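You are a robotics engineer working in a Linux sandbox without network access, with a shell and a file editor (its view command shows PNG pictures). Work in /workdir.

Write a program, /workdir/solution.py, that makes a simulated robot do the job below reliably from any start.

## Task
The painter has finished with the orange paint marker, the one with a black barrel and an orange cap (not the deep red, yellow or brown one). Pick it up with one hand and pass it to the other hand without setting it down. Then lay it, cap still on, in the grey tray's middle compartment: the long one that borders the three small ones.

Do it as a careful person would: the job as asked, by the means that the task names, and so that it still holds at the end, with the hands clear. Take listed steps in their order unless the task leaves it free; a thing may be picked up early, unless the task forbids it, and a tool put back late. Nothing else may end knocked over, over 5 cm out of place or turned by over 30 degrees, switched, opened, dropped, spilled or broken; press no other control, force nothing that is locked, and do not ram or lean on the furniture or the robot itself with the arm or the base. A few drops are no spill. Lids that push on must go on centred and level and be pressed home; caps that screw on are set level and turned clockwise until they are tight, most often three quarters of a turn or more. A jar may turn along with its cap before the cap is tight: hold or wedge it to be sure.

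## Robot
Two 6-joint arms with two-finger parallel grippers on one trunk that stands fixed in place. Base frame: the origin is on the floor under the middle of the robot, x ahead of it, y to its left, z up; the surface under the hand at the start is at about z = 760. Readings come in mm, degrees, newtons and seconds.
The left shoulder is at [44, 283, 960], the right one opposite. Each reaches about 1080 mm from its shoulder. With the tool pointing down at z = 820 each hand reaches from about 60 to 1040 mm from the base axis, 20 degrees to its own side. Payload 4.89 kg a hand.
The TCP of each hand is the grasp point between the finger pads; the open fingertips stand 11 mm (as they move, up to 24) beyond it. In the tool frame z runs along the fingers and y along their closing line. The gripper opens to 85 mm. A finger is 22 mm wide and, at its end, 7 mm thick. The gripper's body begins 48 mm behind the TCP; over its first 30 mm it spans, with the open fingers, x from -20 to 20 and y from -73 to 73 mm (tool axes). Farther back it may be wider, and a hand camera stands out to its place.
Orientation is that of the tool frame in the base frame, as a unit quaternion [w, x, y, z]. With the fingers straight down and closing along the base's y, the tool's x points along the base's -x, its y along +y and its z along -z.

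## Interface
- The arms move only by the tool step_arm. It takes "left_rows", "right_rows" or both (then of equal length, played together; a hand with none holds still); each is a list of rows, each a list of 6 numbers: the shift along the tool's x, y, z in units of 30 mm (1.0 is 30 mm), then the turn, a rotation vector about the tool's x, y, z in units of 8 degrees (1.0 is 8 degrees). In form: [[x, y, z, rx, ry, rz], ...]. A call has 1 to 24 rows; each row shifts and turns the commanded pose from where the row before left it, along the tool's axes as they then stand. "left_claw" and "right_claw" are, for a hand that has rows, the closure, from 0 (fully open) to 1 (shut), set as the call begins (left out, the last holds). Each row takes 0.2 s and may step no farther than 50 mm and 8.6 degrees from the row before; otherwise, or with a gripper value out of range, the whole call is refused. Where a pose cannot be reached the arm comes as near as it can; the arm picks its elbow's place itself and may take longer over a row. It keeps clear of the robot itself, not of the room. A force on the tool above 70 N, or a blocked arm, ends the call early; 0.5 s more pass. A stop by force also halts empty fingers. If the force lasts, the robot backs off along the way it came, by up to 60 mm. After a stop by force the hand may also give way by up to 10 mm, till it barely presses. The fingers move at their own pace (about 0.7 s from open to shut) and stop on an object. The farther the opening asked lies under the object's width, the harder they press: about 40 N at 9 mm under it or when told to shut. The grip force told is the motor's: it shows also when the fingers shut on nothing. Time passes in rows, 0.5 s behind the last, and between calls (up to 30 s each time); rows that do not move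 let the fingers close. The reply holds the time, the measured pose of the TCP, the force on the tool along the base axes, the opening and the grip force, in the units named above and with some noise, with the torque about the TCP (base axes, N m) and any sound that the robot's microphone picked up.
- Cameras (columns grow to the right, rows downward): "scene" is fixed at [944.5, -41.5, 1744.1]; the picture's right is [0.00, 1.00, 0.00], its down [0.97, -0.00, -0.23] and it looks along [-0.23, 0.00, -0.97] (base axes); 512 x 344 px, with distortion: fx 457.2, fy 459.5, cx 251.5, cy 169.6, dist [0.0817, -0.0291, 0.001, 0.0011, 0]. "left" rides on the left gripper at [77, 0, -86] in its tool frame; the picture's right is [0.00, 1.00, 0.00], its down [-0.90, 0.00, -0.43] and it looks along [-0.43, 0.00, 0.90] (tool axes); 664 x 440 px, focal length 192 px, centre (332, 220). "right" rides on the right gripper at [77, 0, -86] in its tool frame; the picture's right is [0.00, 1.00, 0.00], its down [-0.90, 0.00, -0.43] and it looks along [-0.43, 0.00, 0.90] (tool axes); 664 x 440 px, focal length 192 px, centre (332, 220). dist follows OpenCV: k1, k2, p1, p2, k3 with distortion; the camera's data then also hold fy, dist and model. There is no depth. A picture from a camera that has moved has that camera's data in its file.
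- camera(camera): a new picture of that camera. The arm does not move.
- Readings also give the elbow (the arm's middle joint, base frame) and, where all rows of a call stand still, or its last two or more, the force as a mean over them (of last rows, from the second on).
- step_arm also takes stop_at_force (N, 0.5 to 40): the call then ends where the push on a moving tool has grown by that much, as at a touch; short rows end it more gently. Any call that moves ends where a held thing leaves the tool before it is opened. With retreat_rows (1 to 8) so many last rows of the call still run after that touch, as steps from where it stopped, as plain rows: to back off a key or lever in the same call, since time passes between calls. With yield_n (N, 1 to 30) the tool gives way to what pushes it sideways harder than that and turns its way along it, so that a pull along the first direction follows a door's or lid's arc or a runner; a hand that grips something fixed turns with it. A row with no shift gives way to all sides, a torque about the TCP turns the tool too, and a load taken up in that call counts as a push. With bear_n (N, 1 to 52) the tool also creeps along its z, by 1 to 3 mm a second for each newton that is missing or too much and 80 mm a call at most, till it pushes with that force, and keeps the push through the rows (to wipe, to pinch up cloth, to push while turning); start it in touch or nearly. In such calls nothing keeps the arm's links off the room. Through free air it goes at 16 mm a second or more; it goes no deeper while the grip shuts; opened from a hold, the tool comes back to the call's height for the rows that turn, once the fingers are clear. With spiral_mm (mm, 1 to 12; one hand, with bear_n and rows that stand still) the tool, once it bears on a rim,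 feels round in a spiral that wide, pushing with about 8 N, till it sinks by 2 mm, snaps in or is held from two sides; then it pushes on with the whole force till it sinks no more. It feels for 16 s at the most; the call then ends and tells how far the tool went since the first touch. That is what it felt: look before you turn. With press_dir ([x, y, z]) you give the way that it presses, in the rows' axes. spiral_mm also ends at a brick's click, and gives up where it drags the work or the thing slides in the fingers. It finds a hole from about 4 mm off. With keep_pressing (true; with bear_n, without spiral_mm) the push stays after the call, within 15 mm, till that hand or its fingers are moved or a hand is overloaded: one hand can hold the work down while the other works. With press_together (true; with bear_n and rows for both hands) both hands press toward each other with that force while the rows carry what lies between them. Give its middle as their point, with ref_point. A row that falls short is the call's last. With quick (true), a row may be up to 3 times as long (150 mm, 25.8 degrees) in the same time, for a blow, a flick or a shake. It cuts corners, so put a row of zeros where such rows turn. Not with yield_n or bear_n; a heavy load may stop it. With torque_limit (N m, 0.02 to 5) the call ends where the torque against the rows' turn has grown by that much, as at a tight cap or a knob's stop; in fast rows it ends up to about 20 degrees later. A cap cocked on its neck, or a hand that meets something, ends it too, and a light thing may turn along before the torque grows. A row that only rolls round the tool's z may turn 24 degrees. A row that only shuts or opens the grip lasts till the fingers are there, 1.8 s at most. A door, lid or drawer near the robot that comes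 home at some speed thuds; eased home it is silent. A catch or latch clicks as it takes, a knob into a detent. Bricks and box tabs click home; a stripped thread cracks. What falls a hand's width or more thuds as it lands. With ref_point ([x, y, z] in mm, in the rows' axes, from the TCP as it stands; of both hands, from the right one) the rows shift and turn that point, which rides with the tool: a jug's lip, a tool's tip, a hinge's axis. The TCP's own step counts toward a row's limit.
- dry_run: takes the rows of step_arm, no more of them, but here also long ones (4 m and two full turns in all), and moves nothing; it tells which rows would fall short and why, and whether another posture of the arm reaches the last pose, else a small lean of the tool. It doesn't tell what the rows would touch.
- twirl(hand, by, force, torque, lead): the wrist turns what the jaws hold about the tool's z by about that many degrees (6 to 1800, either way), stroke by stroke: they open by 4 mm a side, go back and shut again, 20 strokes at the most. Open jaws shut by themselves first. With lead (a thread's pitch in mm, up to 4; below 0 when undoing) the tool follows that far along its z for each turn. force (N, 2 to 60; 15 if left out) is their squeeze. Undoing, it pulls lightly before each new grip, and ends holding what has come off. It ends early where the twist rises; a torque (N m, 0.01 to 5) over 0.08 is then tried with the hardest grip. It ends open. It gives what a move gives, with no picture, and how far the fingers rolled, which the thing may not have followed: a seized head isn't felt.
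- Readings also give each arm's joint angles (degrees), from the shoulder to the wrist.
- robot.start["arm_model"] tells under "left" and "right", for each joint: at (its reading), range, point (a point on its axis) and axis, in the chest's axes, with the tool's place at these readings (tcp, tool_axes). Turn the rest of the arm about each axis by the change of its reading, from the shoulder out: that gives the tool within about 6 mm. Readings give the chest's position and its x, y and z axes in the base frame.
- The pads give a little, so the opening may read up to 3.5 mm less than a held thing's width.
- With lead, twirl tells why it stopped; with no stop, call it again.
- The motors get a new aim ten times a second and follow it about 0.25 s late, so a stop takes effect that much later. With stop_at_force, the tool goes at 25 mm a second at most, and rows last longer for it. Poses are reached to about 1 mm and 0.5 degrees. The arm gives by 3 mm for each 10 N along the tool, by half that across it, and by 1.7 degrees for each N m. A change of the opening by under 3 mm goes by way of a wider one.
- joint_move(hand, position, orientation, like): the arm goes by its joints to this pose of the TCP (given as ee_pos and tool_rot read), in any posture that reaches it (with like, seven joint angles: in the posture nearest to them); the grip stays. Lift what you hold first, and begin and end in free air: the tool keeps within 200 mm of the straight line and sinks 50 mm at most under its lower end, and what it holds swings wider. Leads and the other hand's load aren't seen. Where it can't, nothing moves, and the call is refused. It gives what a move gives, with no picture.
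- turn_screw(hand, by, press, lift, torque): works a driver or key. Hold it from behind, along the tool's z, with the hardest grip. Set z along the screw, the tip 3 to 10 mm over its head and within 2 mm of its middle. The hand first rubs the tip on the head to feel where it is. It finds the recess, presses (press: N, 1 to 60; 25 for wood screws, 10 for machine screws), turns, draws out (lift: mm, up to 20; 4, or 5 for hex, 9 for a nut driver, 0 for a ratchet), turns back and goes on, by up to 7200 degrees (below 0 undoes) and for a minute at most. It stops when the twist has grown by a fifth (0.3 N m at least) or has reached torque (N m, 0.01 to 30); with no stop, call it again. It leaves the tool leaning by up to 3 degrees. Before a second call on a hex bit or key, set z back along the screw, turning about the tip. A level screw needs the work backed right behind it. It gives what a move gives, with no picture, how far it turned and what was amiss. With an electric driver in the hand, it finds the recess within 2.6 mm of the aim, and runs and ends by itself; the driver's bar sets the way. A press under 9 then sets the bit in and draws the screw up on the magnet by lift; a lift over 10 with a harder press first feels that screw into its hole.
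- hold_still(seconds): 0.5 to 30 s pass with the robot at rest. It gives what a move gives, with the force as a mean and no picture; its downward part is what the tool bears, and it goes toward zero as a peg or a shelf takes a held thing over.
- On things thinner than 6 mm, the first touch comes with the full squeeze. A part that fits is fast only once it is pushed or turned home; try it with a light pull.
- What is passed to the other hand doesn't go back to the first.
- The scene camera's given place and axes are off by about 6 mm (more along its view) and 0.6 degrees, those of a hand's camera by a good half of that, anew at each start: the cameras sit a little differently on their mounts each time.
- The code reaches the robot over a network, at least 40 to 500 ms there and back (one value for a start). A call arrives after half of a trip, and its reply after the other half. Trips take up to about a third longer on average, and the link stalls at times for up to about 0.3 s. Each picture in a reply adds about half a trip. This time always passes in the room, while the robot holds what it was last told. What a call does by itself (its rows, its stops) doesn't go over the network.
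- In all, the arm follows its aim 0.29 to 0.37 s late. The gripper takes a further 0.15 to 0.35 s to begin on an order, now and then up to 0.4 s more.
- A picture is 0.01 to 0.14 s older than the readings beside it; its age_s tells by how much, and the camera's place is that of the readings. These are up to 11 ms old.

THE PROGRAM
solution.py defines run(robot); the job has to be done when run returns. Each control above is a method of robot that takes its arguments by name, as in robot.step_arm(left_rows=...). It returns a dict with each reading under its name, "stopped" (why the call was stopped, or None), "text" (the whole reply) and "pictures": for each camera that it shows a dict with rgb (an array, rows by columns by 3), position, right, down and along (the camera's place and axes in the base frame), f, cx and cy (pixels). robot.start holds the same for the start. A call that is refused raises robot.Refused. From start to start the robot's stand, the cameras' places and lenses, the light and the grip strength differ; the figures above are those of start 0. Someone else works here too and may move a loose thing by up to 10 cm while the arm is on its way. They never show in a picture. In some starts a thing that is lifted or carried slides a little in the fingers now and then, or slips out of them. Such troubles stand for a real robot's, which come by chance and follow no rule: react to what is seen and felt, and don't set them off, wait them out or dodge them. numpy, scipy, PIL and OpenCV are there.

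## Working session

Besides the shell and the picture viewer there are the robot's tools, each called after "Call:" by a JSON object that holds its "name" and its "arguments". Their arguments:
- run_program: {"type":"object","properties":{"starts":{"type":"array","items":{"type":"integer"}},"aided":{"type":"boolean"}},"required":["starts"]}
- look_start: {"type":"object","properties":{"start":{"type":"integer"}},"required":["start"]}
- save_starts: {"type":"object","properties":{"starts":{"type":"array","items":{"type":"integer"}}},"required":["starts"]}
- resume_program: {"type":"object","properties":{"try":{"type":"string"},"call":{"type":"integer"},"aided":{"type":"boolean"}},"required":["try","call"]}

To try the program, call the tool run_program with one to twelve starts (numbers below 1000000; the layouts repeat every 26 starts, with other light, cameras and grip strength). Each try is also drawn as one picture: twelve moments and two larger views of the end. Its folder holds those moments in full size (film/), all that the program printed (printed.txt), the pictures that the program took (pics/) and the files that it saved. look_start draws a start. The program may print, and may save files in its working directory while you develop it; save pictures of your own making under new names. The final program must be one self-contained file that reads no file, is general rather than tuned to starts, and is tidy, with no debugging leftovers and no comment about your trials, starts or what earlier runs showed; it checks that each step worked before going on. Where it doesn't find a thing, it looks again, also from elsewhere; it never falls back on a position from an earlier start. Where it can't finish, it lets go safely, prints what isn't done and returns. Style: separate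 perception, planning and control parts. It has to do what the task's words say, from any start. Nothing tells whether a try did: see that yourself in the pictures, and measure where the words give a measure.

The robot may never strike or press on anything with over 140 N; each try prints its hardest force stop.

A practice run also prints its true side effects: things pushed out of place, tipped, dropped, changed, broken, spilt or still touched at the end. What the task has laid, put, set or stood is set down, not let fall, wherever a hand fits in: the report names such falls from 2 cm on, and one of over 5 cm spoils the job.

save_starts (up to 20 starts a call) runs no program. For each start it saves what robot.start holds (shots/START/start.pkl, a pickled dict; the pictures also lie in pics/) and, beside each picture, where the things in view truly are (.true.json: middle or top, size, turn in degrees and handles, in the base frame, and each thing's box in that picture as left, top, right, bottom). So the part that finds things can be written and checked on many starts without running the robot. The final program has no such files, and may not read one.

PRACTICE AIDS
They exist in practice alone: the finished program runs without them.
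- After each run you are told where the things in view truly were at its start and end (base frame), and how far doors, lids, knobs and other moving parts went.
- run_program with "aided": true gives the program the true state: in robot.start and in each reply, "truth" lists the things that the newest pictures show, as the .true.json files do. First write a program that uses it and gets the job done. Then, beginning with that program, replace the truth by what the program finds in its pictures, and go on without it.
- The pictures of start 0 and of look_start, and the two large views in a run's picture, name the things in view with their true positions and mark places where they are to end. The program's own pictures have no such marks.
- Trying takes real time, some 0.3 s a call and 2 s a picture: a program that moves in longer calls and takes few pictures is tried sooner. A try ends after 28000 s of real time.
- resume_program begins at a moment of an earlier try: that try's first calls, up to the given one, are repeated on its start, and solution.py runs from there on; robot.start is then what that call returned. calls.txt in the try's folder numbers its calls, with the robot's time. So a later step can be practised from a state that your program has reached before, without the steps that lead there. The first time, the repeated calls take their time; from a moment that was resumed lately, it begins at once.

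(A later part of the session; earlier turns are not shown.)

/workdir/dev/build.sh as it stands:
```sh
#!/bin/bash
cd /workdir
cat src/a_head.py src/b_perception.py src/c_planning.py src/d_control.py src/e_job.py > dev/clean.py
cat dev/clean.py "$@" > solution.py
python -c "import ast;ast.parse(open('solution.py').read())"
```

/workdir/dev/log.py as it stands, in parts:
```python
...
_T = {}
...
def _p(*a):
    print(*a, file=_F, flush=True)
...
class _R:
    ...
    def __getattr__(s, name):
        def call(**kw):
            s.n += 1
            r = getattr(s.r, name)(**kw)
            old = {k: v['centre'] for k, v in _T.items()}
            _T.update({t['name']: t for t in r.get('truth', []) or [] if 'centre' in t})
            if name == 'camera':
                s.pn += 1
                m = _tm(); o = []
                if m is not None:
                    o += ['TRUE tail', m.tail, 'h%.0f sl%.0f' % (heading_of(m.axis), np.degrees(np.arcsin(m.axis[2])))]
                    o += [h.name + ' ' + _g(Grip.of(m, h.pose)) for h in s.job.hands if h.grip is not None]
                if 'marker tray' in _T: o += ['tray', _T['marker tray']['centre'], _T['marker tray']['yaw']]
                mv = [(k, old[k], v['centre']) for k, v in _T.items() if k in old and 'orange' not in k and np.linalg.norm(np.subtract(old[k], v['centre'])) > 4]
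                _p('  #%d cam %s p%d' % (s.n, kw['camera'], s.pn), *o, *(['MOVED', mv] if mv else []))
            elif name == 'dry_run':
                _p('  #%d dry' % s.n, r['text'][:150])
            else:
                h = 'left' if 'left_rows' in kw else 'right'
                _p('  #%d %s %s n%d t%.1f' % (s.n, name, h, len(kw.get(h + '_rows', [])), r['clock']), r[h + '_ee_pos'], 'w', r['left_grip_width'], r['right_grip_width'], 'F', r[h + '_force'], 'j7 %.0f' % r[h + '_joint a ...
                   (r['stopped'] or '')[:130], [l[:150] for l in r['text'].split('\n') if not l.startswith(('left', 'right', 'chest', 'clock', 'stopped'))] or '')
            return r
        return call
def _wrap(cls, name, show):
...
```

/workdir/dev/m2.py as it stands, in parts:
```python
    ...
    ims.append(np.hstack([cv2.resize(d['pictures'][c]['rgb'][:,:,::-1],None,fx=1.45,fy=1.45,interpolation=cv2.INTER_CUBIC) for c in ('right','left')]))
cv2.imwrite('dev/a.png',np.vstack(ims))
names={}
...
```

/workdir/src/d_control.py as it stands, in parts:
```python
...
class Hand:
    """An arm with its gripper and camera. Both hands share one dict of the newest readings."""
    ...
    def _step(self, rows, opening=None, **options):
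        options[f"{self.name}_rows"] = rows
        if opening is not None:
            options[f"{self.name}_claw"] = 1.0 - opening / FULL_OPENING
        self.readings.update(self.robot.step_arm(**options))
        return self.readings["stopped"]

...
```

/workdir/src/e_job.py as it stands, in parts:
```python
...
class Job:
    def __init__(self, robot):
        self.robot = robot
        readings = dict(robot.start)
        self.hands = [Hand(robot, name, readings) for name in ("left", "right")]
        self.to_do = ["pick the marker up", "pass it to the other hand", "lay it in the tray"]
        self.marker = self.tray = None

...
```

```bash
cd /workdir; for s in 3 7 10; do echo == $s; grep -E '^<|cam|refine' runs/010_start$s/log.txt | sed -n '9,$p' | cut -c1-150 | grep -v 'search'; done
```

```text
== 3
  #15 cam scene p7 tray [960.0, -160.0, 777.0] 0.0
    refine_tray 0.56 [ 945.  -172.4  793.5] 0.0
  #16 cam scene p8 tray [960.0, -160.0, 777.0] 0.0
  #18 cam right p9 tray [960.0, -160.0, 777.0] 0.0
    refine_tray 0.72 [ 959.7 -162.7  793.5] -0.25
< update_tray True [ 959.7 -162.7  793.5] -0.25
  #22 cam left p10 TRUE tail [865.1  54.1 767. ] h58 sl0 tray [960.0, -160.0, 777.0] 0.0
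  #24 cam left p11 TRUE tail [865.1  54.1 767. ] h58 sl0 tray [960.0, -160.0, 777.0] 0.0
< home_in True tail [865.1  53.  769.2] h58 sl0
  #28 cam left p12 TRUE tail [865.1  54.1 767. ] h58 sl0 tray [960.0, -160.0, 777.0] 0.0
< grasp True G(s16.0 +1 l-0.0 d8.7)
  #35 cam right p13 TRUE tail [599.6 183.3 814.8] h-92 sl-4 left G(s14.5 +1 l4.1 d7.4) tray [960.0, -160.0, 777.0] 0.0
< measure_grip True G(s13.7 +1 l3.6 d8.0)
  #37 cam right p14 TRUE tail [599.6 183.3 814.8] h-92 sl-4 left G(s14.6 +1 l4.1 d7.4) tray [960.0, -160.0, 777.0] 0.0
< measure_grip True G(s13.9 +1 l3.7 d7.8)
< take_over True G(s69.2 -1 l25.0 d9.3)
  #44 cam right p15 TRUE tail [599.6 182.3 814.8] h-92 sl-4 right G(s69.4 -1 l24.0 d9.6) tray [960.0, -160.0, 777.0] 0.0
< measure_grip True G(s70.6 -1 l23.8 d8.2)
  #46 cam right p16 TRUE tail [1002.5 -149.3  815. ] h179 sl0 right G(s69.4 -1 l23.8 d9.5) tray [960.0, -160.0, 777.0] 0.0
< measure_grip True G(s73.0 -1 l24.0 d8.8)
    refine_tray 0.67 [ 959.7 -161.2  793.5] 0.0
< update_tray True [ 959.7 -161.2  793.5] 0.0
< lay True
  #54 cam right p17 TRUE tail [1000.5 -142.   771. ] h180 sl0 tray [960.0, -160.0, 777.0] 0.0
    refine_tray 0.71 [ 960.2 -162.2  793.5] -0.75
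< update_tray True [ 960.2 -162.2  793.5] -0.75
  #55 cam right p18 TRUE tail [1000.5 -142.   771. ] h180 sl0 tray [960.0, -160.0, 777.0] 0.0
< lies_in_place False marker None
  #57 cam right p19 TRUE tail [1000.5 -142.   771. ] h180 sl0 tray [960.0, -160.0, 777.0] 0.0
    refine_tray 0.73 [ 959.7 -162.7  793.5] -0.25
< update_tray True [ 959.7 -162.7  793.5] -0.25
  #58 cam right p20 TRUE tail [1000.5 -142.   771. ] h180 sl0 tray [960.0, -160.0, 777.0] 0.0
< lies_in_place True tail [1010.1 -142.8  764.4] h180 sl-0
== 7
  #15 cam scene p7 TRUE tail [815.1 104.1 767. ] h58 sl0 tray [910.0, -110.0, 777.0] 0.0
    refine_tray 0.74 [ 910.2 -111.2  793.5] -0.25
  #16 cam scene p8 TRUE tail [815.1 104.1 767. ] h58 sl0 tray [910.0, -110.0, 777.0] 0.0
  #18 cam right p9 TRUE tail [815.1 104.1 767. ] h58 sl0 tray [910.0, -110.0, 777.0] 0.0
    refine_tray 0.67 [ 909.7 -111.2  793.5] -0.75
< update_tray True [ 909.7 -111.2  793.5] -0.75
  #22 cam left p10 TRUE tail [815.1 104.1 767. ] h58 sl0 tray [910.0, -110.0, 777.0] 0.0
  #24 cam left p11 TRUE tail [815.1 104.1 767. ] h58 sl0 tray [910.0, -110.0, 777.0] 0.0
< home_in True tail [814.6 103.4 768.4] h58 sl0
  #28 cam left p12 TRUE tail [815.1 104.1 767. ] h58 sl0 tray [910.0, -110.0, 777.0] 0.0
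< grasp False None
  #32 cam left p13 TRUE tail [815.1 104.1 767. ] h58 sl0 tray [910.0, -110.0, 777.0] 0.0
  #34 cam left p14 TRUE tail [815.1 104.1 767. ] h58 sl0 tray [910.0, -110.0, 777.0] 0.0
< home_in True tail [814.6 103.2 768.6] h58 sl0
  #38 cam left p15 TRUE tail [815.1 104.1 767. ] h58 sl0 tray [910.0, -110.0, 777.0] 0.0
< grasp False None
  #42 cam left p16 TRUE tail [815.1 104.1 767. ] h58 sl0 tray [910.0, -110.0, 777.0] 0.0
  #44 cam left p17 TRUE tail [815.1 104.1 767. ] h58 sl0 tray [910.0, -110.0, 777.0] 0.0
< home_in True tail [814.5 103.2 769.1] h58 sl0
  #48 cam left p18 TRUE tail [815.1 104.1 767. ] h58 sl0 tray [910.0, -110.0, 777.0] 0.0
< grasp True G(s22.4 +1 l0.2 d8.4)
  #55 cam right p19 TRUE tail [597.7 184.5 812.7] h-89 sl1 left G(s21.3 +1 l-1.3 d5.1) tray [910.0, -110.0, 777.0] 0.0
< measure_grip True G(s22.1 +1 l-0.5 d6.4)
  #57 cam right p20 TRUE tail [597.7 184.5 812.7] h-89 sl1 left G(s21.3 +1 l-1.3 d5.1) tray [910.0, -110.0, 777.0] 0.0
< measure_grip True G(s22.5 +1 l-0.4 d6.4)
< take_over True G(s78.0 -1 l24.9 d10.2)
  #64 cam right p21 TRUE tail [597.7 184.5 814. ] h-89 sl0 right G(s76.7 -1 l23.9 d9.8) tray [910.0, -110.0, 777.0] 0.0
< measure_grip True G(s78.4 -1 l23.6 d9.1)
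  #66 cam right p22 TRUE tail [949.5 -97.3 818. ] h179 sl0 right G(s76.1 -1 l23.8 d10.0) tray [910.0, -110.0, 777.0] 0.0
< measure_grip True G(s80.0 -1 l22.7 d7.4)
    refine_tray 0.62 [ 908.7 -109.7  793.5] 0.25
< update_tray True [ 908.7 -109.7  793.5] 0.25
< lay True
  #74 cam right p23 TRUE tail [948.5 -92.  769.7] h180 sl1 tray [910.0, -110.0, 777.0] 0.0
    refine_tray 0.68 [ 909.2 -110.2  793.5] -0.5
< update_tray True [ 909.2 -110.2  793.5] -0.5
  #75 cam right p24 TRUE tail [948.5 -92.  769.7] h180 sl1 tray [910.0, -110.0, 777.0] 0.0
< lies_in_place True tail [959.8 -90.9 762.6] h180 sl0
== 10
  #15 cam scene p7 TRUE tail [865.1 104.1 767. ] h58 sl0 tray [960.0, -110.0, 777.0] 0.0
    refine_tray 0.76 [ 958.5 -117.4  793.5] 0.0
  #16 cam scene p8 TRUE tail [865.1 104.1 767. ] h58 sl0 tray [960.0, -110.0, 777.0] 0.0
  #18 cam right p9 TRUE tail [865.1 104.1 767. ] h58 sl0 tray [960.0, -110.0, 777.0] 0.0
    refine_tray 0.68 [ 958.5 -111.4  793.5] -0.5
< update_tray True [ 958.5 -111.4  793.5] -0.5
  #22 cam left p10 TRUE tail [865.1 104.1 767. ] h58 sl0 tray [960.0, -110.0, 777.0] 0.0
  #24 cam left p11 TRUE tail [865.1 104.1 767. ] h58 sl0 tray [960.0, -110.0, 777.0] 0.0
< home_in True tail [865.  102.5 768.3] h58 sl0
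  #28 cam left p12 TRUE tail [865.1 104.1 767. ] h58 sl0 tray [960.0, -110.0, 777.0] 0.0
< grasp True G(s15.0 +1 l0.2 d7.6)
  #35 cam right p13 TRUE tail [597.7 183.5 815. ] h-89 sl0 left G(s13.2 +1 l-0.5 d4.8) tray [960.0, -110.0, 777.0] 0.0
< measure_grip True G(s15.4 +1 l0.7 d6.4)
  #37 cam right p14 TRUE tail [597.7 183.5 815. ] h-89 sl0 left G(s13.3 +1 l-0.5 d4.8) tray [960.0, -110.0, 777.0] 0.0
< measure_grip True G(s15.7 +1 l0.9 d6.8)
< take_over True G(s70.1 -1 l25.0 d9.1)
  #44 cam right p15 TRUE tail [601.  184.5 818.3] h-90 sl-1 right G(s68.6 -1 l24.4 d9.3) tray [960.0, -110.0, 777.0] 0.0
< measure_grip True G(s71.8 -1 l23.9 d9.0)
  #46 cam right p16 TRUE tail [999.5 -97.3 818. ] h179 sl0 right G(s68.4 -1 l23.9 d9.2) tray [960.0, -110.0, 777.0] 0.0
< measure_grip True G(s67.7 -1 l27.6 d7.2)
    refine_tray 0.65 [ 958.5 -110.4  793.5] 0.0
< update_tray True [ 958.5 -110.4  793.5] 0.0
  #48 cam right p17 TRUE tail [1002.4  -94.   822.8] h180 sl-4 right G(s68.4 -1 l24.0 d9.4) tray [960.0, -110.0, 777.0] 0.0
< measure_grip True G(s70.5 -1 l23.7 d8.2)
    refine_tray 0.75 [ 958.5 -109.9  793.5] 0.0
< update_tray True [ 958.5 -109.9  793.5] 0.0
  #50 cam right p18 TRUE tail [999.5 -93.  817. ] h180 sl0 right G(s68.1 -1 l23.9 d9.3) tray [960.0, -110.0, 777.0] 0.0
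< measure_grip True G(s71.1 -1 l23.9 d8.4)
    refine_tray 0.68 [ 959.  -109.9  793.5] 0.0
< update_tray True [ 959.  -109.9  793.5] 0.0
< lay True
  #58 cam right p19 TRUE tail [1000.5  -89.   771. ] h180 sl0 tray [960.0, -110.0, 777.0] 0.0
    refine_tray 0.70 [ 959.  -110.4  793.5] -0.25
< update_tray True [ 959.  -110.4  793.5] -0.25
  #59 cam right p20 TRUE tail [1000.5  -89.   771. ] h180 sl0 tray [960.0, -110.0, 777.0] 0.0
< lies_in_place True tail [1010.3  -87.4  762.5] h180 sl-0
```

View /workdir/runs/010_start1/film.png

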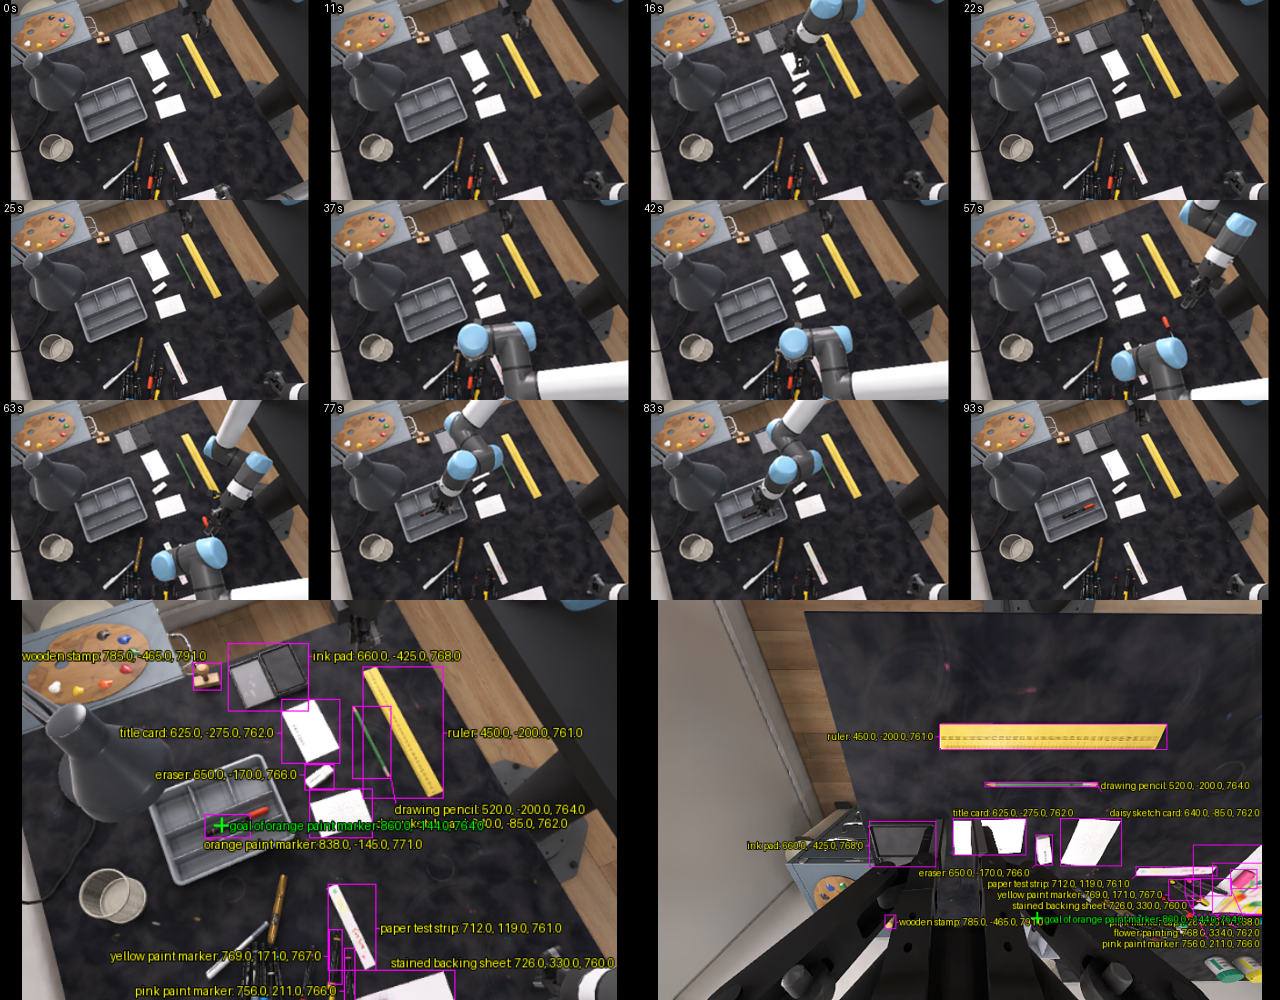

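```bash
cd /workdir; python - <<'EOF'
p='dev/log.py'; s=open(p).read()
s=s.replace('''                mv = [(k, old[k], v['centre']) for k, v in _T.items() if k in old and 'orange' not in k and np.linalg.norm(np.subtract(old[k], v['centre'])) > 4]
                _p('  #%d cam %s p%d' % (s.n, kw['camera'], s.pn), *o, *(['MOVED', mv] if mv else []))''','''                _p('  #%d cam %s p%d' % (s.n, kw['camera'], s.pn), *o)
                hd = [h for h in s.job.hands if h.name == kw['camera']]
                _pk.dump(dict(pic=r['pictures'][kw['camera']], cam=kw['camera'], mount=hd[0].mount if hd else None, truth=dict(_T), readings={k: v for k, v in s.job.hands[0].readings.items() if k not in ('pictures', 'truth', 'arm_model')}), open('p%02d.pkl' % s.pn, 'wb'))''')
s=s.replace('''            return r
        return call''','''            mv = [(k, old[k], v['centre']) for k, v in _T.items() if k in old and (not any(h.grip for h in s.job.hands) or 'orange' not in k) and np.linalg.norm(np.subtract(old[k], v['centre'])) > 1.5]
            if mv: _p('      MOVED #%d' % s.n, mv)
            return r
        return call''')
open(p,'w').write(s)
EOF
dev/build.sh dev/log.py; df -h /workdir | tail -1
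```

```text
/dev/vda        252G  1.6G   80G   2% /
```

Call:
{"name": "run_program", "arguments": {"starts": [1,2,3], "aided": true}}

```text
start 1: the program ran to its end; ended at 88 s after 56 calls; force stops 0; side effects: none; picture: runs/011_start1/film.png
truly, at the start (base frame, mm): orange paint marker middle [798.0, 106.0, 767.0], turned -123.0 degrees; tray top [860.0, -144.0, 764.0], turned 0.0 degrees; white paint marker middle [708.0, 349.0, 768.0], turned -155.0 degrees; plum paint marker middle [694.0, 362.0, 767.0], turned -125.0 degrees; pink marker cap middle [728.0, 261.0, 768.0], turned 147.0 degrees; stained backing sheet middle [726.0, 330.0, 760.0]; white marker cap middle [725.0, 394.0, 769.0], turned -155.0 degrees; plum marker cap middle [713.0, 407.0, 769.0], turned -126.0 degrees; flower painting middle [768.0, 334.0, 762.0]; drawing pencil middle [520.0, -200.0, 764.0], turned -90.0 degrees; pink paint marker middle [756.0, 211.0, 766.0], turned -110.0 degrees; ruler middle [450.0, -200.0, 761.0], turned -90.0 degrees; title card middle [625.0, -275.0, 762.0]; yellow marker cap middle [820.0, 196.0, 767.0], turned -123.0 degrees; eraser middle [650.0, -170.0, 766.0], turned -164.0 degrees; dark blue paint marker middle [781.0, 449.0, 767.0], turned -37.0 degrees
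truly, at the end (base frame, mm): orange paint marker middle [839.0, -141.0, 771.0], turned -90.0 degrees; tray top [860.0, -144.0, 764.0], turned 0.0 degrees; drawing pencil middle [520.0, -200.0, 764.0], turned -90.0 degrees; title card middle [625.0, -275.0, 762.0]; ruler middle [450.0, -200.0, 761.0], turned -90.0 degrees; ink pad middle [660.0, -425.0, 768.0], turned -90.0 degrees; eraser middle [650.0, -170.0, 766.0], turned -164.0 degrees; stained backing sheet middle [726.0, 330.0, 760.0]; pink marker cap middle [728.0, 261.0, 768.0], turned 147.0 degrees; flower painting middle [768.0, 334.0, 762.0]; pink paint marker middle [756.0, 211.0, 766.0], turned -110.0 degrees; daisy sketch card middle [640.0, -85.0, 762.0]; paper test strip middle [712.0, 119.0, 761.0]; yellow marker cap middle [781.0, 218.0, 767.0], turned -26.0 degrees; yellow paint marker middle [759.0, 175.0, 767.0], turned -26.0 degrees; wooden stamp middle [785.0, -465.0, 791.0], turned -10.0 degrees
truly, parts that move: desk lamp switch slides from 0 (shut) to 2 (open) mm: -0 at the start, -0 to -0 on the way, -0 at the end
Done: the orange marker lies in the tray's middle compartment.
calls 56 pics 18 cpu 4 clock 87.6

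start 2: the program ran to its end; ended at 135 s after 86 calls; force stops 0; side effects: none; picture: runs/011_start2/film.png
truly, at the start (base frame, mm): orange paint marker middle [848.0, 156.0, 767.0], turned -123.0 degrees; tray top [910.0, -94.0, 764.0], turned 0.0 degrees; plum paint marker middle [744.0, 412.0, 767.0], turned -125.0 degrees; pink marker cap middle [778.0, 311.0, 768.0], turned 147.0 degrees; white paint marker middle [758.0, 399.0, 768.0], turned -155.0 degrees; ruler middle [500.0, -150.0, 761.0], turned -90.0 degrees; drawing pencil middle [570.0, -150.0, 764.0], turned -90.0 degrees; stained backing sheet middle [776.0, 380.0, 760.0]; pink paint marker middle [806.0, 261.0, 766.0], turned -110.0 degrees; white marker cap middle [775.0, 444.0, 769.0], turned -155.0 degrees; plum marker cap middle [763.0, 457.0, 769.0], turned -126.0 degrees; paper test strip middle [762.0, 169.0, 761.0]; flower painting middle [818.0, 384.0, 762.0]; title card middle [675.0, -225.0, 762.0]; yellow paint marker middle [843.0, 206.0, 767.0], turned -123.0 degrees; eraser middle [700.0, -120.0, 766.0], turned -164.0 degrees
truly, at the end (base frame, mm): orange paint marker middle [889.0, -90.0, 771.0], turned -90.0 degrees; tray top [910.0, -94.0, 764.0], turned 0.0 degrees; ruler middle [500.0, -150.0, 761.0], turned -90.0 degrees; ink pad middle [710.0, -375.0, 768.0], turned -90.0 degrees; drawing pencil middle [570.0, -150.0, 764.0], turned -90.0 degrees; title card middle [675.0, -225.0, 762.0]; plum paint marker middle [744.0, 412.0, 767.0], turned -125.0 degrees; white paint marker middle [758.0, 399.0, 768.0], turned -155.0 degrees; pink marker cap middle [778.0, 311.0, 768.0], turned 147.0 degrees; stained backing sheet middle [776.0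, 380.0, 760.0]; eraser middle [700.0, -120.0, 766.0], turned -164.0 degrees; plum marker cap middle [763.0, 457.0, 769.0], turned -126.0 degrees; white marker cap middle [775.0, 444.0, 769.0], turned -155.0 degrees; paper test strip middle [762.0, 169.0, 761.0]; pink paint marker middle [806.0, 261.0, 766.0], turned -110.0 degrees; flower painting middle [818.0, 384.0, 762.0]
truly, parts that move: desk lamp switch slides from 0 (shut) to 2 (open) mm: -0 at the start, -0 to -0 on the way, -0 at the end
Done: the orange marker lies in the tray's middle compartment.
calls 86 pics 27 cpu 5 clock 135.1

start 3: the program ran to its end; ended at 89 s after 56 calls; force stops 0; side effects: none; picture: runs/011_start3/film.png
truly, at the start (base frame, mm): orange paint marker middle [898.0, 106.0, 767.0], turned -123.0 degrees; tray top [960.0, -144.0, 764.0], turned 0.0 degrees; title card middle [725.0, -275.0, 762.0]; drawing pencil middle [620.0, -200.0, 764.0], turned -90.0 degrees; ruler middle [550.0, -200.0, 761.0], turned -90.0 degrees; plum paint marker middle [794.0, 362.0, 767.0], turned -125.0 degrees; white paint marker middle [808.0, 349.0, 768.0], turned -155.0 degrees; pink marker cap middle [828.0, 261.0, 768.0], turned 147.0 degrees; ink pad middle [760.0, -425.0, 768.0], turned -90.0 degrees; eraser middle [750.0, -170.0, 766.0], turned -164.0 degrees; stained backing sheet middle [826.0, 330.0, 760.0]; plum marker cap middle [813.0, 407.0, 769.0], turned -126.0 degrees; white marker cap middle [825.0, 394.0, 769.0], turned -155.0 degrees; flower painting middle [868.0, 334.0, 762.0]; pink paint marker middle [856.0, 211.0, 766.0], turned -110.0 degrees; daisy sketch card middle [740.0, -85.0, 762.0]
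truly, at the end (base frame, mm): orange paint marker middle [938.0, -143.0, 771.0], turned -90.0 degrees; tray top [960.0, -145.0, 764.0], turned 0.0 degrees; ruler middle [550.0, -200.0, 761.0], turned -90.0 degrees; drawing pencil middle [620.0, -200.0, 764.0], turned -90.0 degrees; title card middle [725.0, -275.0, 762.0]; ink pad middle [760.0, -425.0, 768.0], turned -90.0 degrees; plum paint marker middle [794.0, 362.0, 767.0], turned -125.0 degrees; eraser middle [750.0, -170.0, 766.0], turned -164.0 degrees; white paint marker middle [808.0, 349.0, 768.0], turned -155.0 degrees; plum marker cap middle [813.0, 407.0, 769.0], turned -126.0 degrees; stained backing sheet middle [826.0, 330.0, 760.0]; pink marker cap middle [828.0, 261.0, 768.0], turned 147.0 degrees; white marker cap middle [825.0, 394.0, 769.0], turned -155.0 degrees; daisy sketch card middle [740.0, -85.0, 762.0]; dark blue marker cap middle [842.0, 478.0, 767.0], turned -37.0 degrees; flower painting middle [868.0, 334.0, 762.0]
truly, parts that move: desk lamp switch slides from 0 (shut) to 2 (open) mm: -0 at the start, -0 to -0 on the way, -0 at the end
Done: the orange marker lies in the tray's middle compartment.
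calls 56 pics 18 cpu 4 clock 88.7
```

```bash
cd /workdir; sed -n '/#20 /,/#36 /p' runs/011_start1/log.txt | cut -c1-330; grep MOVED runs/011_start[23]/log.txt | cut -c1-300; cat > dev/zoom.py <<'EOF'
import sys,pickle,cv2,numpy as np
# zoom.py cols scale x0 y0 x1 y1 files
cols,sc=int(sys.argv[1]),float(sys.argv[2]); x0,y0,x1,y1=map(int,sys.argv[3:7]); ims=[]
for f in sys.argv[7:]:
    im=pickle.load(open(f,'rb'))['pic']['rgb'][:,:,::-1]
    im=np.pad(im,((0,440-im.shape[0]),(0,664-im.shape[1]),(0,0)))[y0:y1,x0:x1]
    im=cv2.resize(np.ascontiguousarray(im),None,fx=sc,fy=sc,interpolation=cv2.INTER_CUBIC)
    cv2.putText(im,f.split('_')[-1][:-4],(5,18),0,0.6,(0,255,0),2); ims.append(im)
while len(ims)%cols: ims.append(ims[0]*0)
cv2.imwrite('dev/a.png',np.vstack([np.hstack(ims[i:i+cols]) for i in range(0,len(ims),cols)]))
EOF
python dev/zoom.py 4 2.0 232 170 432 390 runs/011_start1/p1[0-2].pkl runs/011_start2/p1[258].pkl runs/011_start2/p21.pkl runs/011_start3/p12.pkl
```

```text
  #20 dry every row is in reach
> home_in left G(s15.0 +1 l0.0 d6.0)
  #21 step_arm left n11 t31.4 [770.2, 74.5, 881.0] w 85.4 85.1 F [0.9, -0.2, 0.4] j7 74  
  #22 cam left p10 TRUE tail [765.1  54.1 767. ] h58 sl0 tray [860.0, -160.0, 777.0] 0.0
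  #23 step_arm left n3 t33.7 [775.2, 65.7, 831.0] w 28.1 85.1 F [0.5, 0.0, 0.4] j7 74  
  #24 cam left p11 TRUE tail [765.1  54.1 767. ] h58 sl0 tray [860.0, -160.0, 777.0] 0.0
< home_in True tail [765.5  52.9 768.1] h58 sl0
> grasp left G(s15.0 +1 l0.0 d6.0)
  #25 step_arm left n2 t35.2 [773.1, 65.6, 814.1] w 28.1 85.1 F [0.1, -0.7, -0.3] j7 75  
  #26 step_arm left n7 t37.6 [773.2, 66.0, 783.7] w 28.1 85.1 F [1.1, 1.2, 1.5] j7 75 stopped in row 7 (left hand): the force on the tool changed by as much as was asked; the commanded pose now lies on the row's line 
  #27 step_arm left n1 t38.5 [773.4, 66.8, 783.8] w 28.1 85.1 F [0.8, 0.9, 0.5] j7 75  
  #28 cam left p12 TRUE tail [765.1  54.1 767. ] h58 sl0 tray [860.0, -160.0, 777.0] 0.0
  #29 step_arm left n1 t40.2 [773.4, 66.9, 784.4] w 11.8 85.1 F [0.3, -0.6, 2.4] j7 75  
      MOVED #29 [('yellow paint marker', [793.0, 156.0, 767.0], [759.0, 175.0, 767.0]), ('yellow marker cap', [820.0, 196.0, 767.0], [781.0, 218.0, 767.0]), ('red paint marker', [825.0, 175.0, 767.0], [818.0, 180.0, 767.0])]
  #30 step_arm left n4 t41.7 [773.8, 65.7, 831.5] w 11.8 85.1 F [-1.5, -0.2, 0.4] j7 75  
< grasp True G(s16.1 +1 l0.2 d8.4)
  #31 step_arm left n24 t47.3 [586.4, 124.3, 825.5] w 11.8 85.1 F [-0.3, -0.7, 1.1] j7 -73  
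  #32 step_arm left n2 t48.5 [572.1, 129.4, 825.5] w 11.8 85.1 F [0.2, -0.3, -0.2] j7 -81  
> take_over left right
  #33 step_arm right n18 t52.9 [469.9, 16.7, 899.6] w 11.8 34.1 F [0.5, -0.2, -0.6] j7 -67  
  #34 step_arm right n3 t54.2 [504.2, 39.5, 866.8] w 11.8 34.1 F [0.5, 0.7, -0.3] j7 -67  
  #35 cam right p13 TRUE tail [561.1 144.1 815.1] h-95 sl-5 left G(s14.8 +1 l6.8 d7.3) tray [860.0, -160.0, 777.0] 0.0
> measure_grip left 
< measure_grip True G(s15.3 +1 l6.6 d6.3)
  #36 step_arm right n2 t55.5 [520.1, 54.2, 839.0] w 11.8 34.1 F [0.0, -0.4, 0.4] j7 -60  
runs/011_start2/log.txt:      MOVED #81 [('orange paint marker', [889.0, -93.0, 778.0], [889.0, -90.0, 771.0]), ('orange marker cap', [840.0, -93.0, 778.0], [840.0, -90.0, 771.0])]
runs/011_start3/log.txt:      MOVED #51 [('orange paint marker', [938.0, -146.0, 777.0], [938.0, -143.0, 771.0]), ('orange marker cap', [890.0, -146.0, 777.0], [890.0, -143.0, 771.0])]
```

View /workdir/dev/a.png

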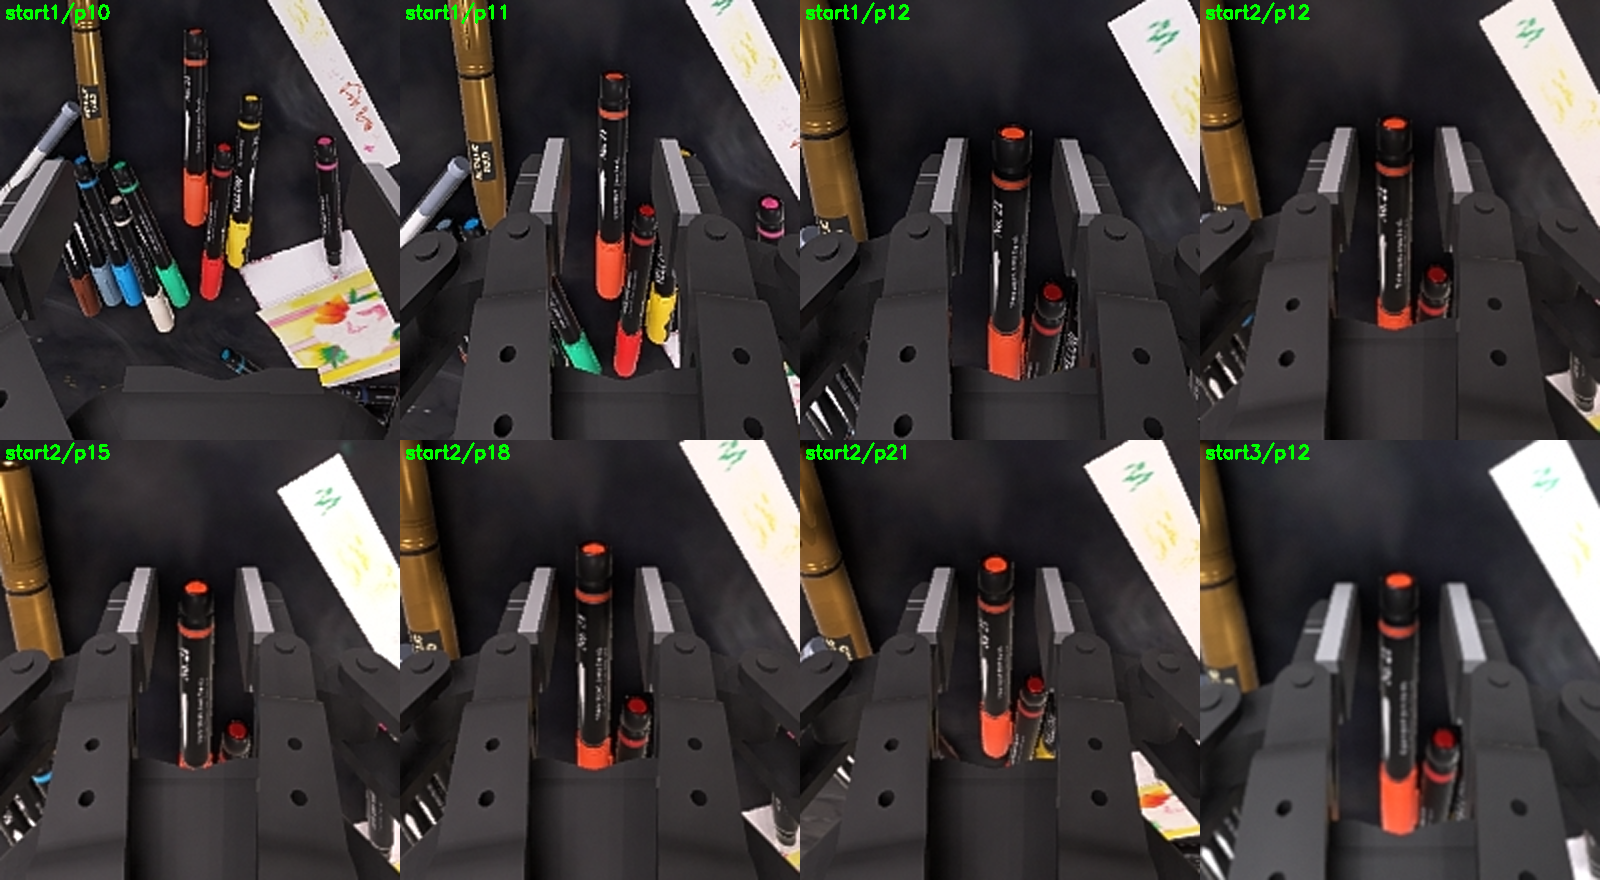

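```bash
cd /workdir; python - <<'EOF'
import pickle,numpy as np
from scipy.spatial.transform import Rotation as R
np.set_printoptions(suppress=True,precision=2,linewidth=200)
rows=[]
for s in range(40):
    d=pickle.load(open(f'shots/{s}/start.pkl','rb'))
    o=[]
    for h in('left','right'):
        w,x,y,z=d[h+'_tool_rot']; A=R.from_quat([x,y,z,w]).as_matrix(); p=d['pictures'][h]
        al=np.array(p['along'])@A
        o+=list((np.array(p['position'])-d[h+'_ee_pos'])@A)+[np.degrees(np.arctan2(-al[0],al[2])),p['f'],p['rgb'].shape[1],p['rgb'].shape[0]]
    rows.append(o)
    if s<12: print(s,np.array(o))
rows=np.array(rows); print(rows.min(0)); print(rows.max(0))
EOF
```

```text
0 [ 77.7    0.2  -85.4   25.52 191.8  664.   440.    77.3    1.2  -86.2   25.5  191.8  664.   440.  ]
1 [ 77.    -0.3  -86.1   25.51 191.8  664.   440.    77.9   -0.2  -86.3   25.52 191.8  664.   440.  ]
2 [ 77.2    0.7  -85.6   25.49 191.8  664.   440.    76.2    1.1  -86.2   25.49 191.8  664.   440.  ]
3 [ 76.4    0.6  -85.7   25.42 191.8  664.   440.    75.7   -0.3  -86.1   25.41 191.8  664.   440.  ]
4 [ 76.2   -0.3  -85.7   25.46 191.8  664.   440.    77.4   -0.8  -85.9   25.47 191.8  664.   440.  ]
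5 [ 76.1    0.2  -85.9   25.52 191.8  664.   440.    76.3   -0.9  -86.1   25.52 191.8  664.   440.  ]
6 [ 76.5    0.5  -85.9   25.54 191.8  664.   440.    75.4   -0.2  -85.9   25.5  191.8  664.   440.  ]
7 [ 77.3    0.5  -85.5   25.42 191.8  664.   440.    76.4    1.3  -86.1   25.46 191.8  664.   440.  ]
8 [ 77.3    0.1  -85.9   25.56 191.8  664.   440.    77.1    0.8  -86.2   25.54 191.8  664.   440.  ]
9 [ 75.9   -0.1  -85.8   25.46 191.8  664.   440.    76.5   -1.1  -86.3   25.47 191.8  664.   440.  ]
10 [ 77.3    0.2  -86.    25.51 191.8  664.   440.    77.4    0.9  -86.2   25.47 191.8  664.   440.  ]
11 [ 76.7    0.3  -85.6   25.49 191.8  664.   440.    75.8   -0.3  -86.1   25.47 191.8  664.   440.  ]
[ 75.9   -1.   -86.1   25.42 191.8  664.   440.    74.7   -1.4  -86.4   25.41 191.8  664.   440.  ]
[ 77.7    1.   -84.1   25.61 191.8  664.   440.    78.3    1.4  -82.7   25.61 191.8  664.   440.  ]
```

```bash
cd /workdir; cat > dev/exp_close.py <<'EOF'


def run(robot):
    readings = dict(robot.start)
    h = Hand(robot, 'left', readings)
    T = {}
    def up():
        old = {k: v for k, v in T.items()}
        T.update({t['name']: t['centre'] for t in readings.get('truth', []) if 'centre' in t})
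        return [(k[:6] + k[-3:], np.subtract(T[k], old[k])[:2].tolist()) for k in old if np.linalg.norm(np.subtract(old[k], T[k])) > 0.5]
    readings.update(robot.camera(camera='left')); up()
    for w in STEPS:
        t = readings.get('clock', 0)
        h._step([[0.0] * 6], opening=w)
        print(w, readings['left_grip_width'], readings['left_finger_force'], round(readings['clock'] - t, 1), up())
STEPS = (18.5, 15.4, 12.3, 9.2, 6, 0)
EOF
python - <<'EOF'
s=open('/workdir/dev/exp_close.py').read().replace("readings = dict(robot.start)","readings = dict(robot.start); readings.update(robot.hold_still(seconds=0.5))")
open('/workdir/dev/exp_close.py','w').write(s)
EOF
dev/build.sh dev/exp_close.py; sed -n 26,30p runs/011_start1/calls.txt | cut -c1-150
```

```text
26 37.6 s step_arm
27 38.5 s step_arm
28 38.6 s camera
29 40.2 s step_arm
30 41.7 s step_arm
```

Call:
{"name": "resume_program", "arguments": {"try": "011_start1", "call": 28, "aided": true}}

```text
start 1: the program ran to its end; ended at 53 s after 8 calls; force stops 0; side effects: orange marker is still touched; picture: runs/012_start1/film.png
truly, at the start (base frame, mm): orange paint marker middle [798.0, 106.0, 767.0], turned -123.0 degrees; tray top [860.0, -144.0, 764.0], turned 0.0 degrees; white paint marker middle [708.0, 349.0, 768.0], turned -155.0 degrees; plum paint marker middle [694.0, 362.0, 767.0], turned -125.0 degrees; pink marker cap middle [728.0, 261.0, 768.0], turned 147.0 degrees; stained backing sheet middle [726.0, 330.0, 760.0]; white marker cap middle [725.0, 394.0, 769.0], turned -155.0 degrees; plum marker cap middle [713.0, 407.0, 769.0], turned -126.0 degrees; flower painting middle [768.0, 334.0, 762.0]; drawing pencil middle [520.0, -200.0, 764.0], turned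 -90.0 degrees; pink paint marker middle [756.0, 211.0, 766.0], turned -110.0 degrees; ruler middle [450.0, -200.0, 761.0], turned -90.0 degrees; title card middle [625.0, -275.0, 762.0]; yellow marker cap middle [820.0, 196.0, 767.0], turned -123.0 degrees; eraser middle [650.0, -170.0, 766.0], turned -164.0 degrees; dark blue paint marker middle [781.0, 449.0, 767.0], turned -37.0 degrees
truly, at the end (base frame, mm): orange paint marker middle [798.0, 106.0, 767.0], turned -125.0 degrees; tray top [860.0, -144.0, 764.0], turned 0.0 degrees; gold metallic marker middle [828.0, 44.0, 767.0], turned -124.0 degrees; gold marker cap middle [802.0, 4.0, 768.0], turned -124.0 degrees; paper test strip middle [712.0, 119.0, 761.0]; yellow paint marker middle [793.0, 156.0, 767.0], turned -123.0 degrees; orange marker cap middle [823.0, 148.0, 767.0], turned -126.0 degrees; red paint marker middle [825.0, 175.0, 767.0], turned -126.0 degrees; green paint marker middle [869.0, 161.0, 767.0], turned -106.0 degrees; white gel pen middle [913.0, 76.0, 766.0], turned -152.0 degrees; sky blue paint marker middle [892.0, 143.0, 767.0], turned -111.0 degrees; pink paint marker middle [756.0, 211.0, 766.0], turned -110.0 degrees; yellow marker cap middle [820.0, 196.0, 767.0], turned -123.0 degrees; slate grey paint marker middle [905.0, 135.0, 767.0], turned -112.0 degrees; beige paint marker middle [892.0, 180.0, 767.0], turned -110.0 degrees; brown paint marker middle [924.0, 138.0, 767.0], turned -120.0 degrees
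18.5 17.8 0.0 1.3 []
15.4 15.3 0.0 1.8 []
12.3 12.1 0.0 1.7 [('orangecap', [-1.0, 0.0])]
9.2 12.1 11.2 1.6 [('orangecap', [0.0, 1.0])]
6 12.1 11.7 5.8 []
0 12.1 33.0 1.2 []
```

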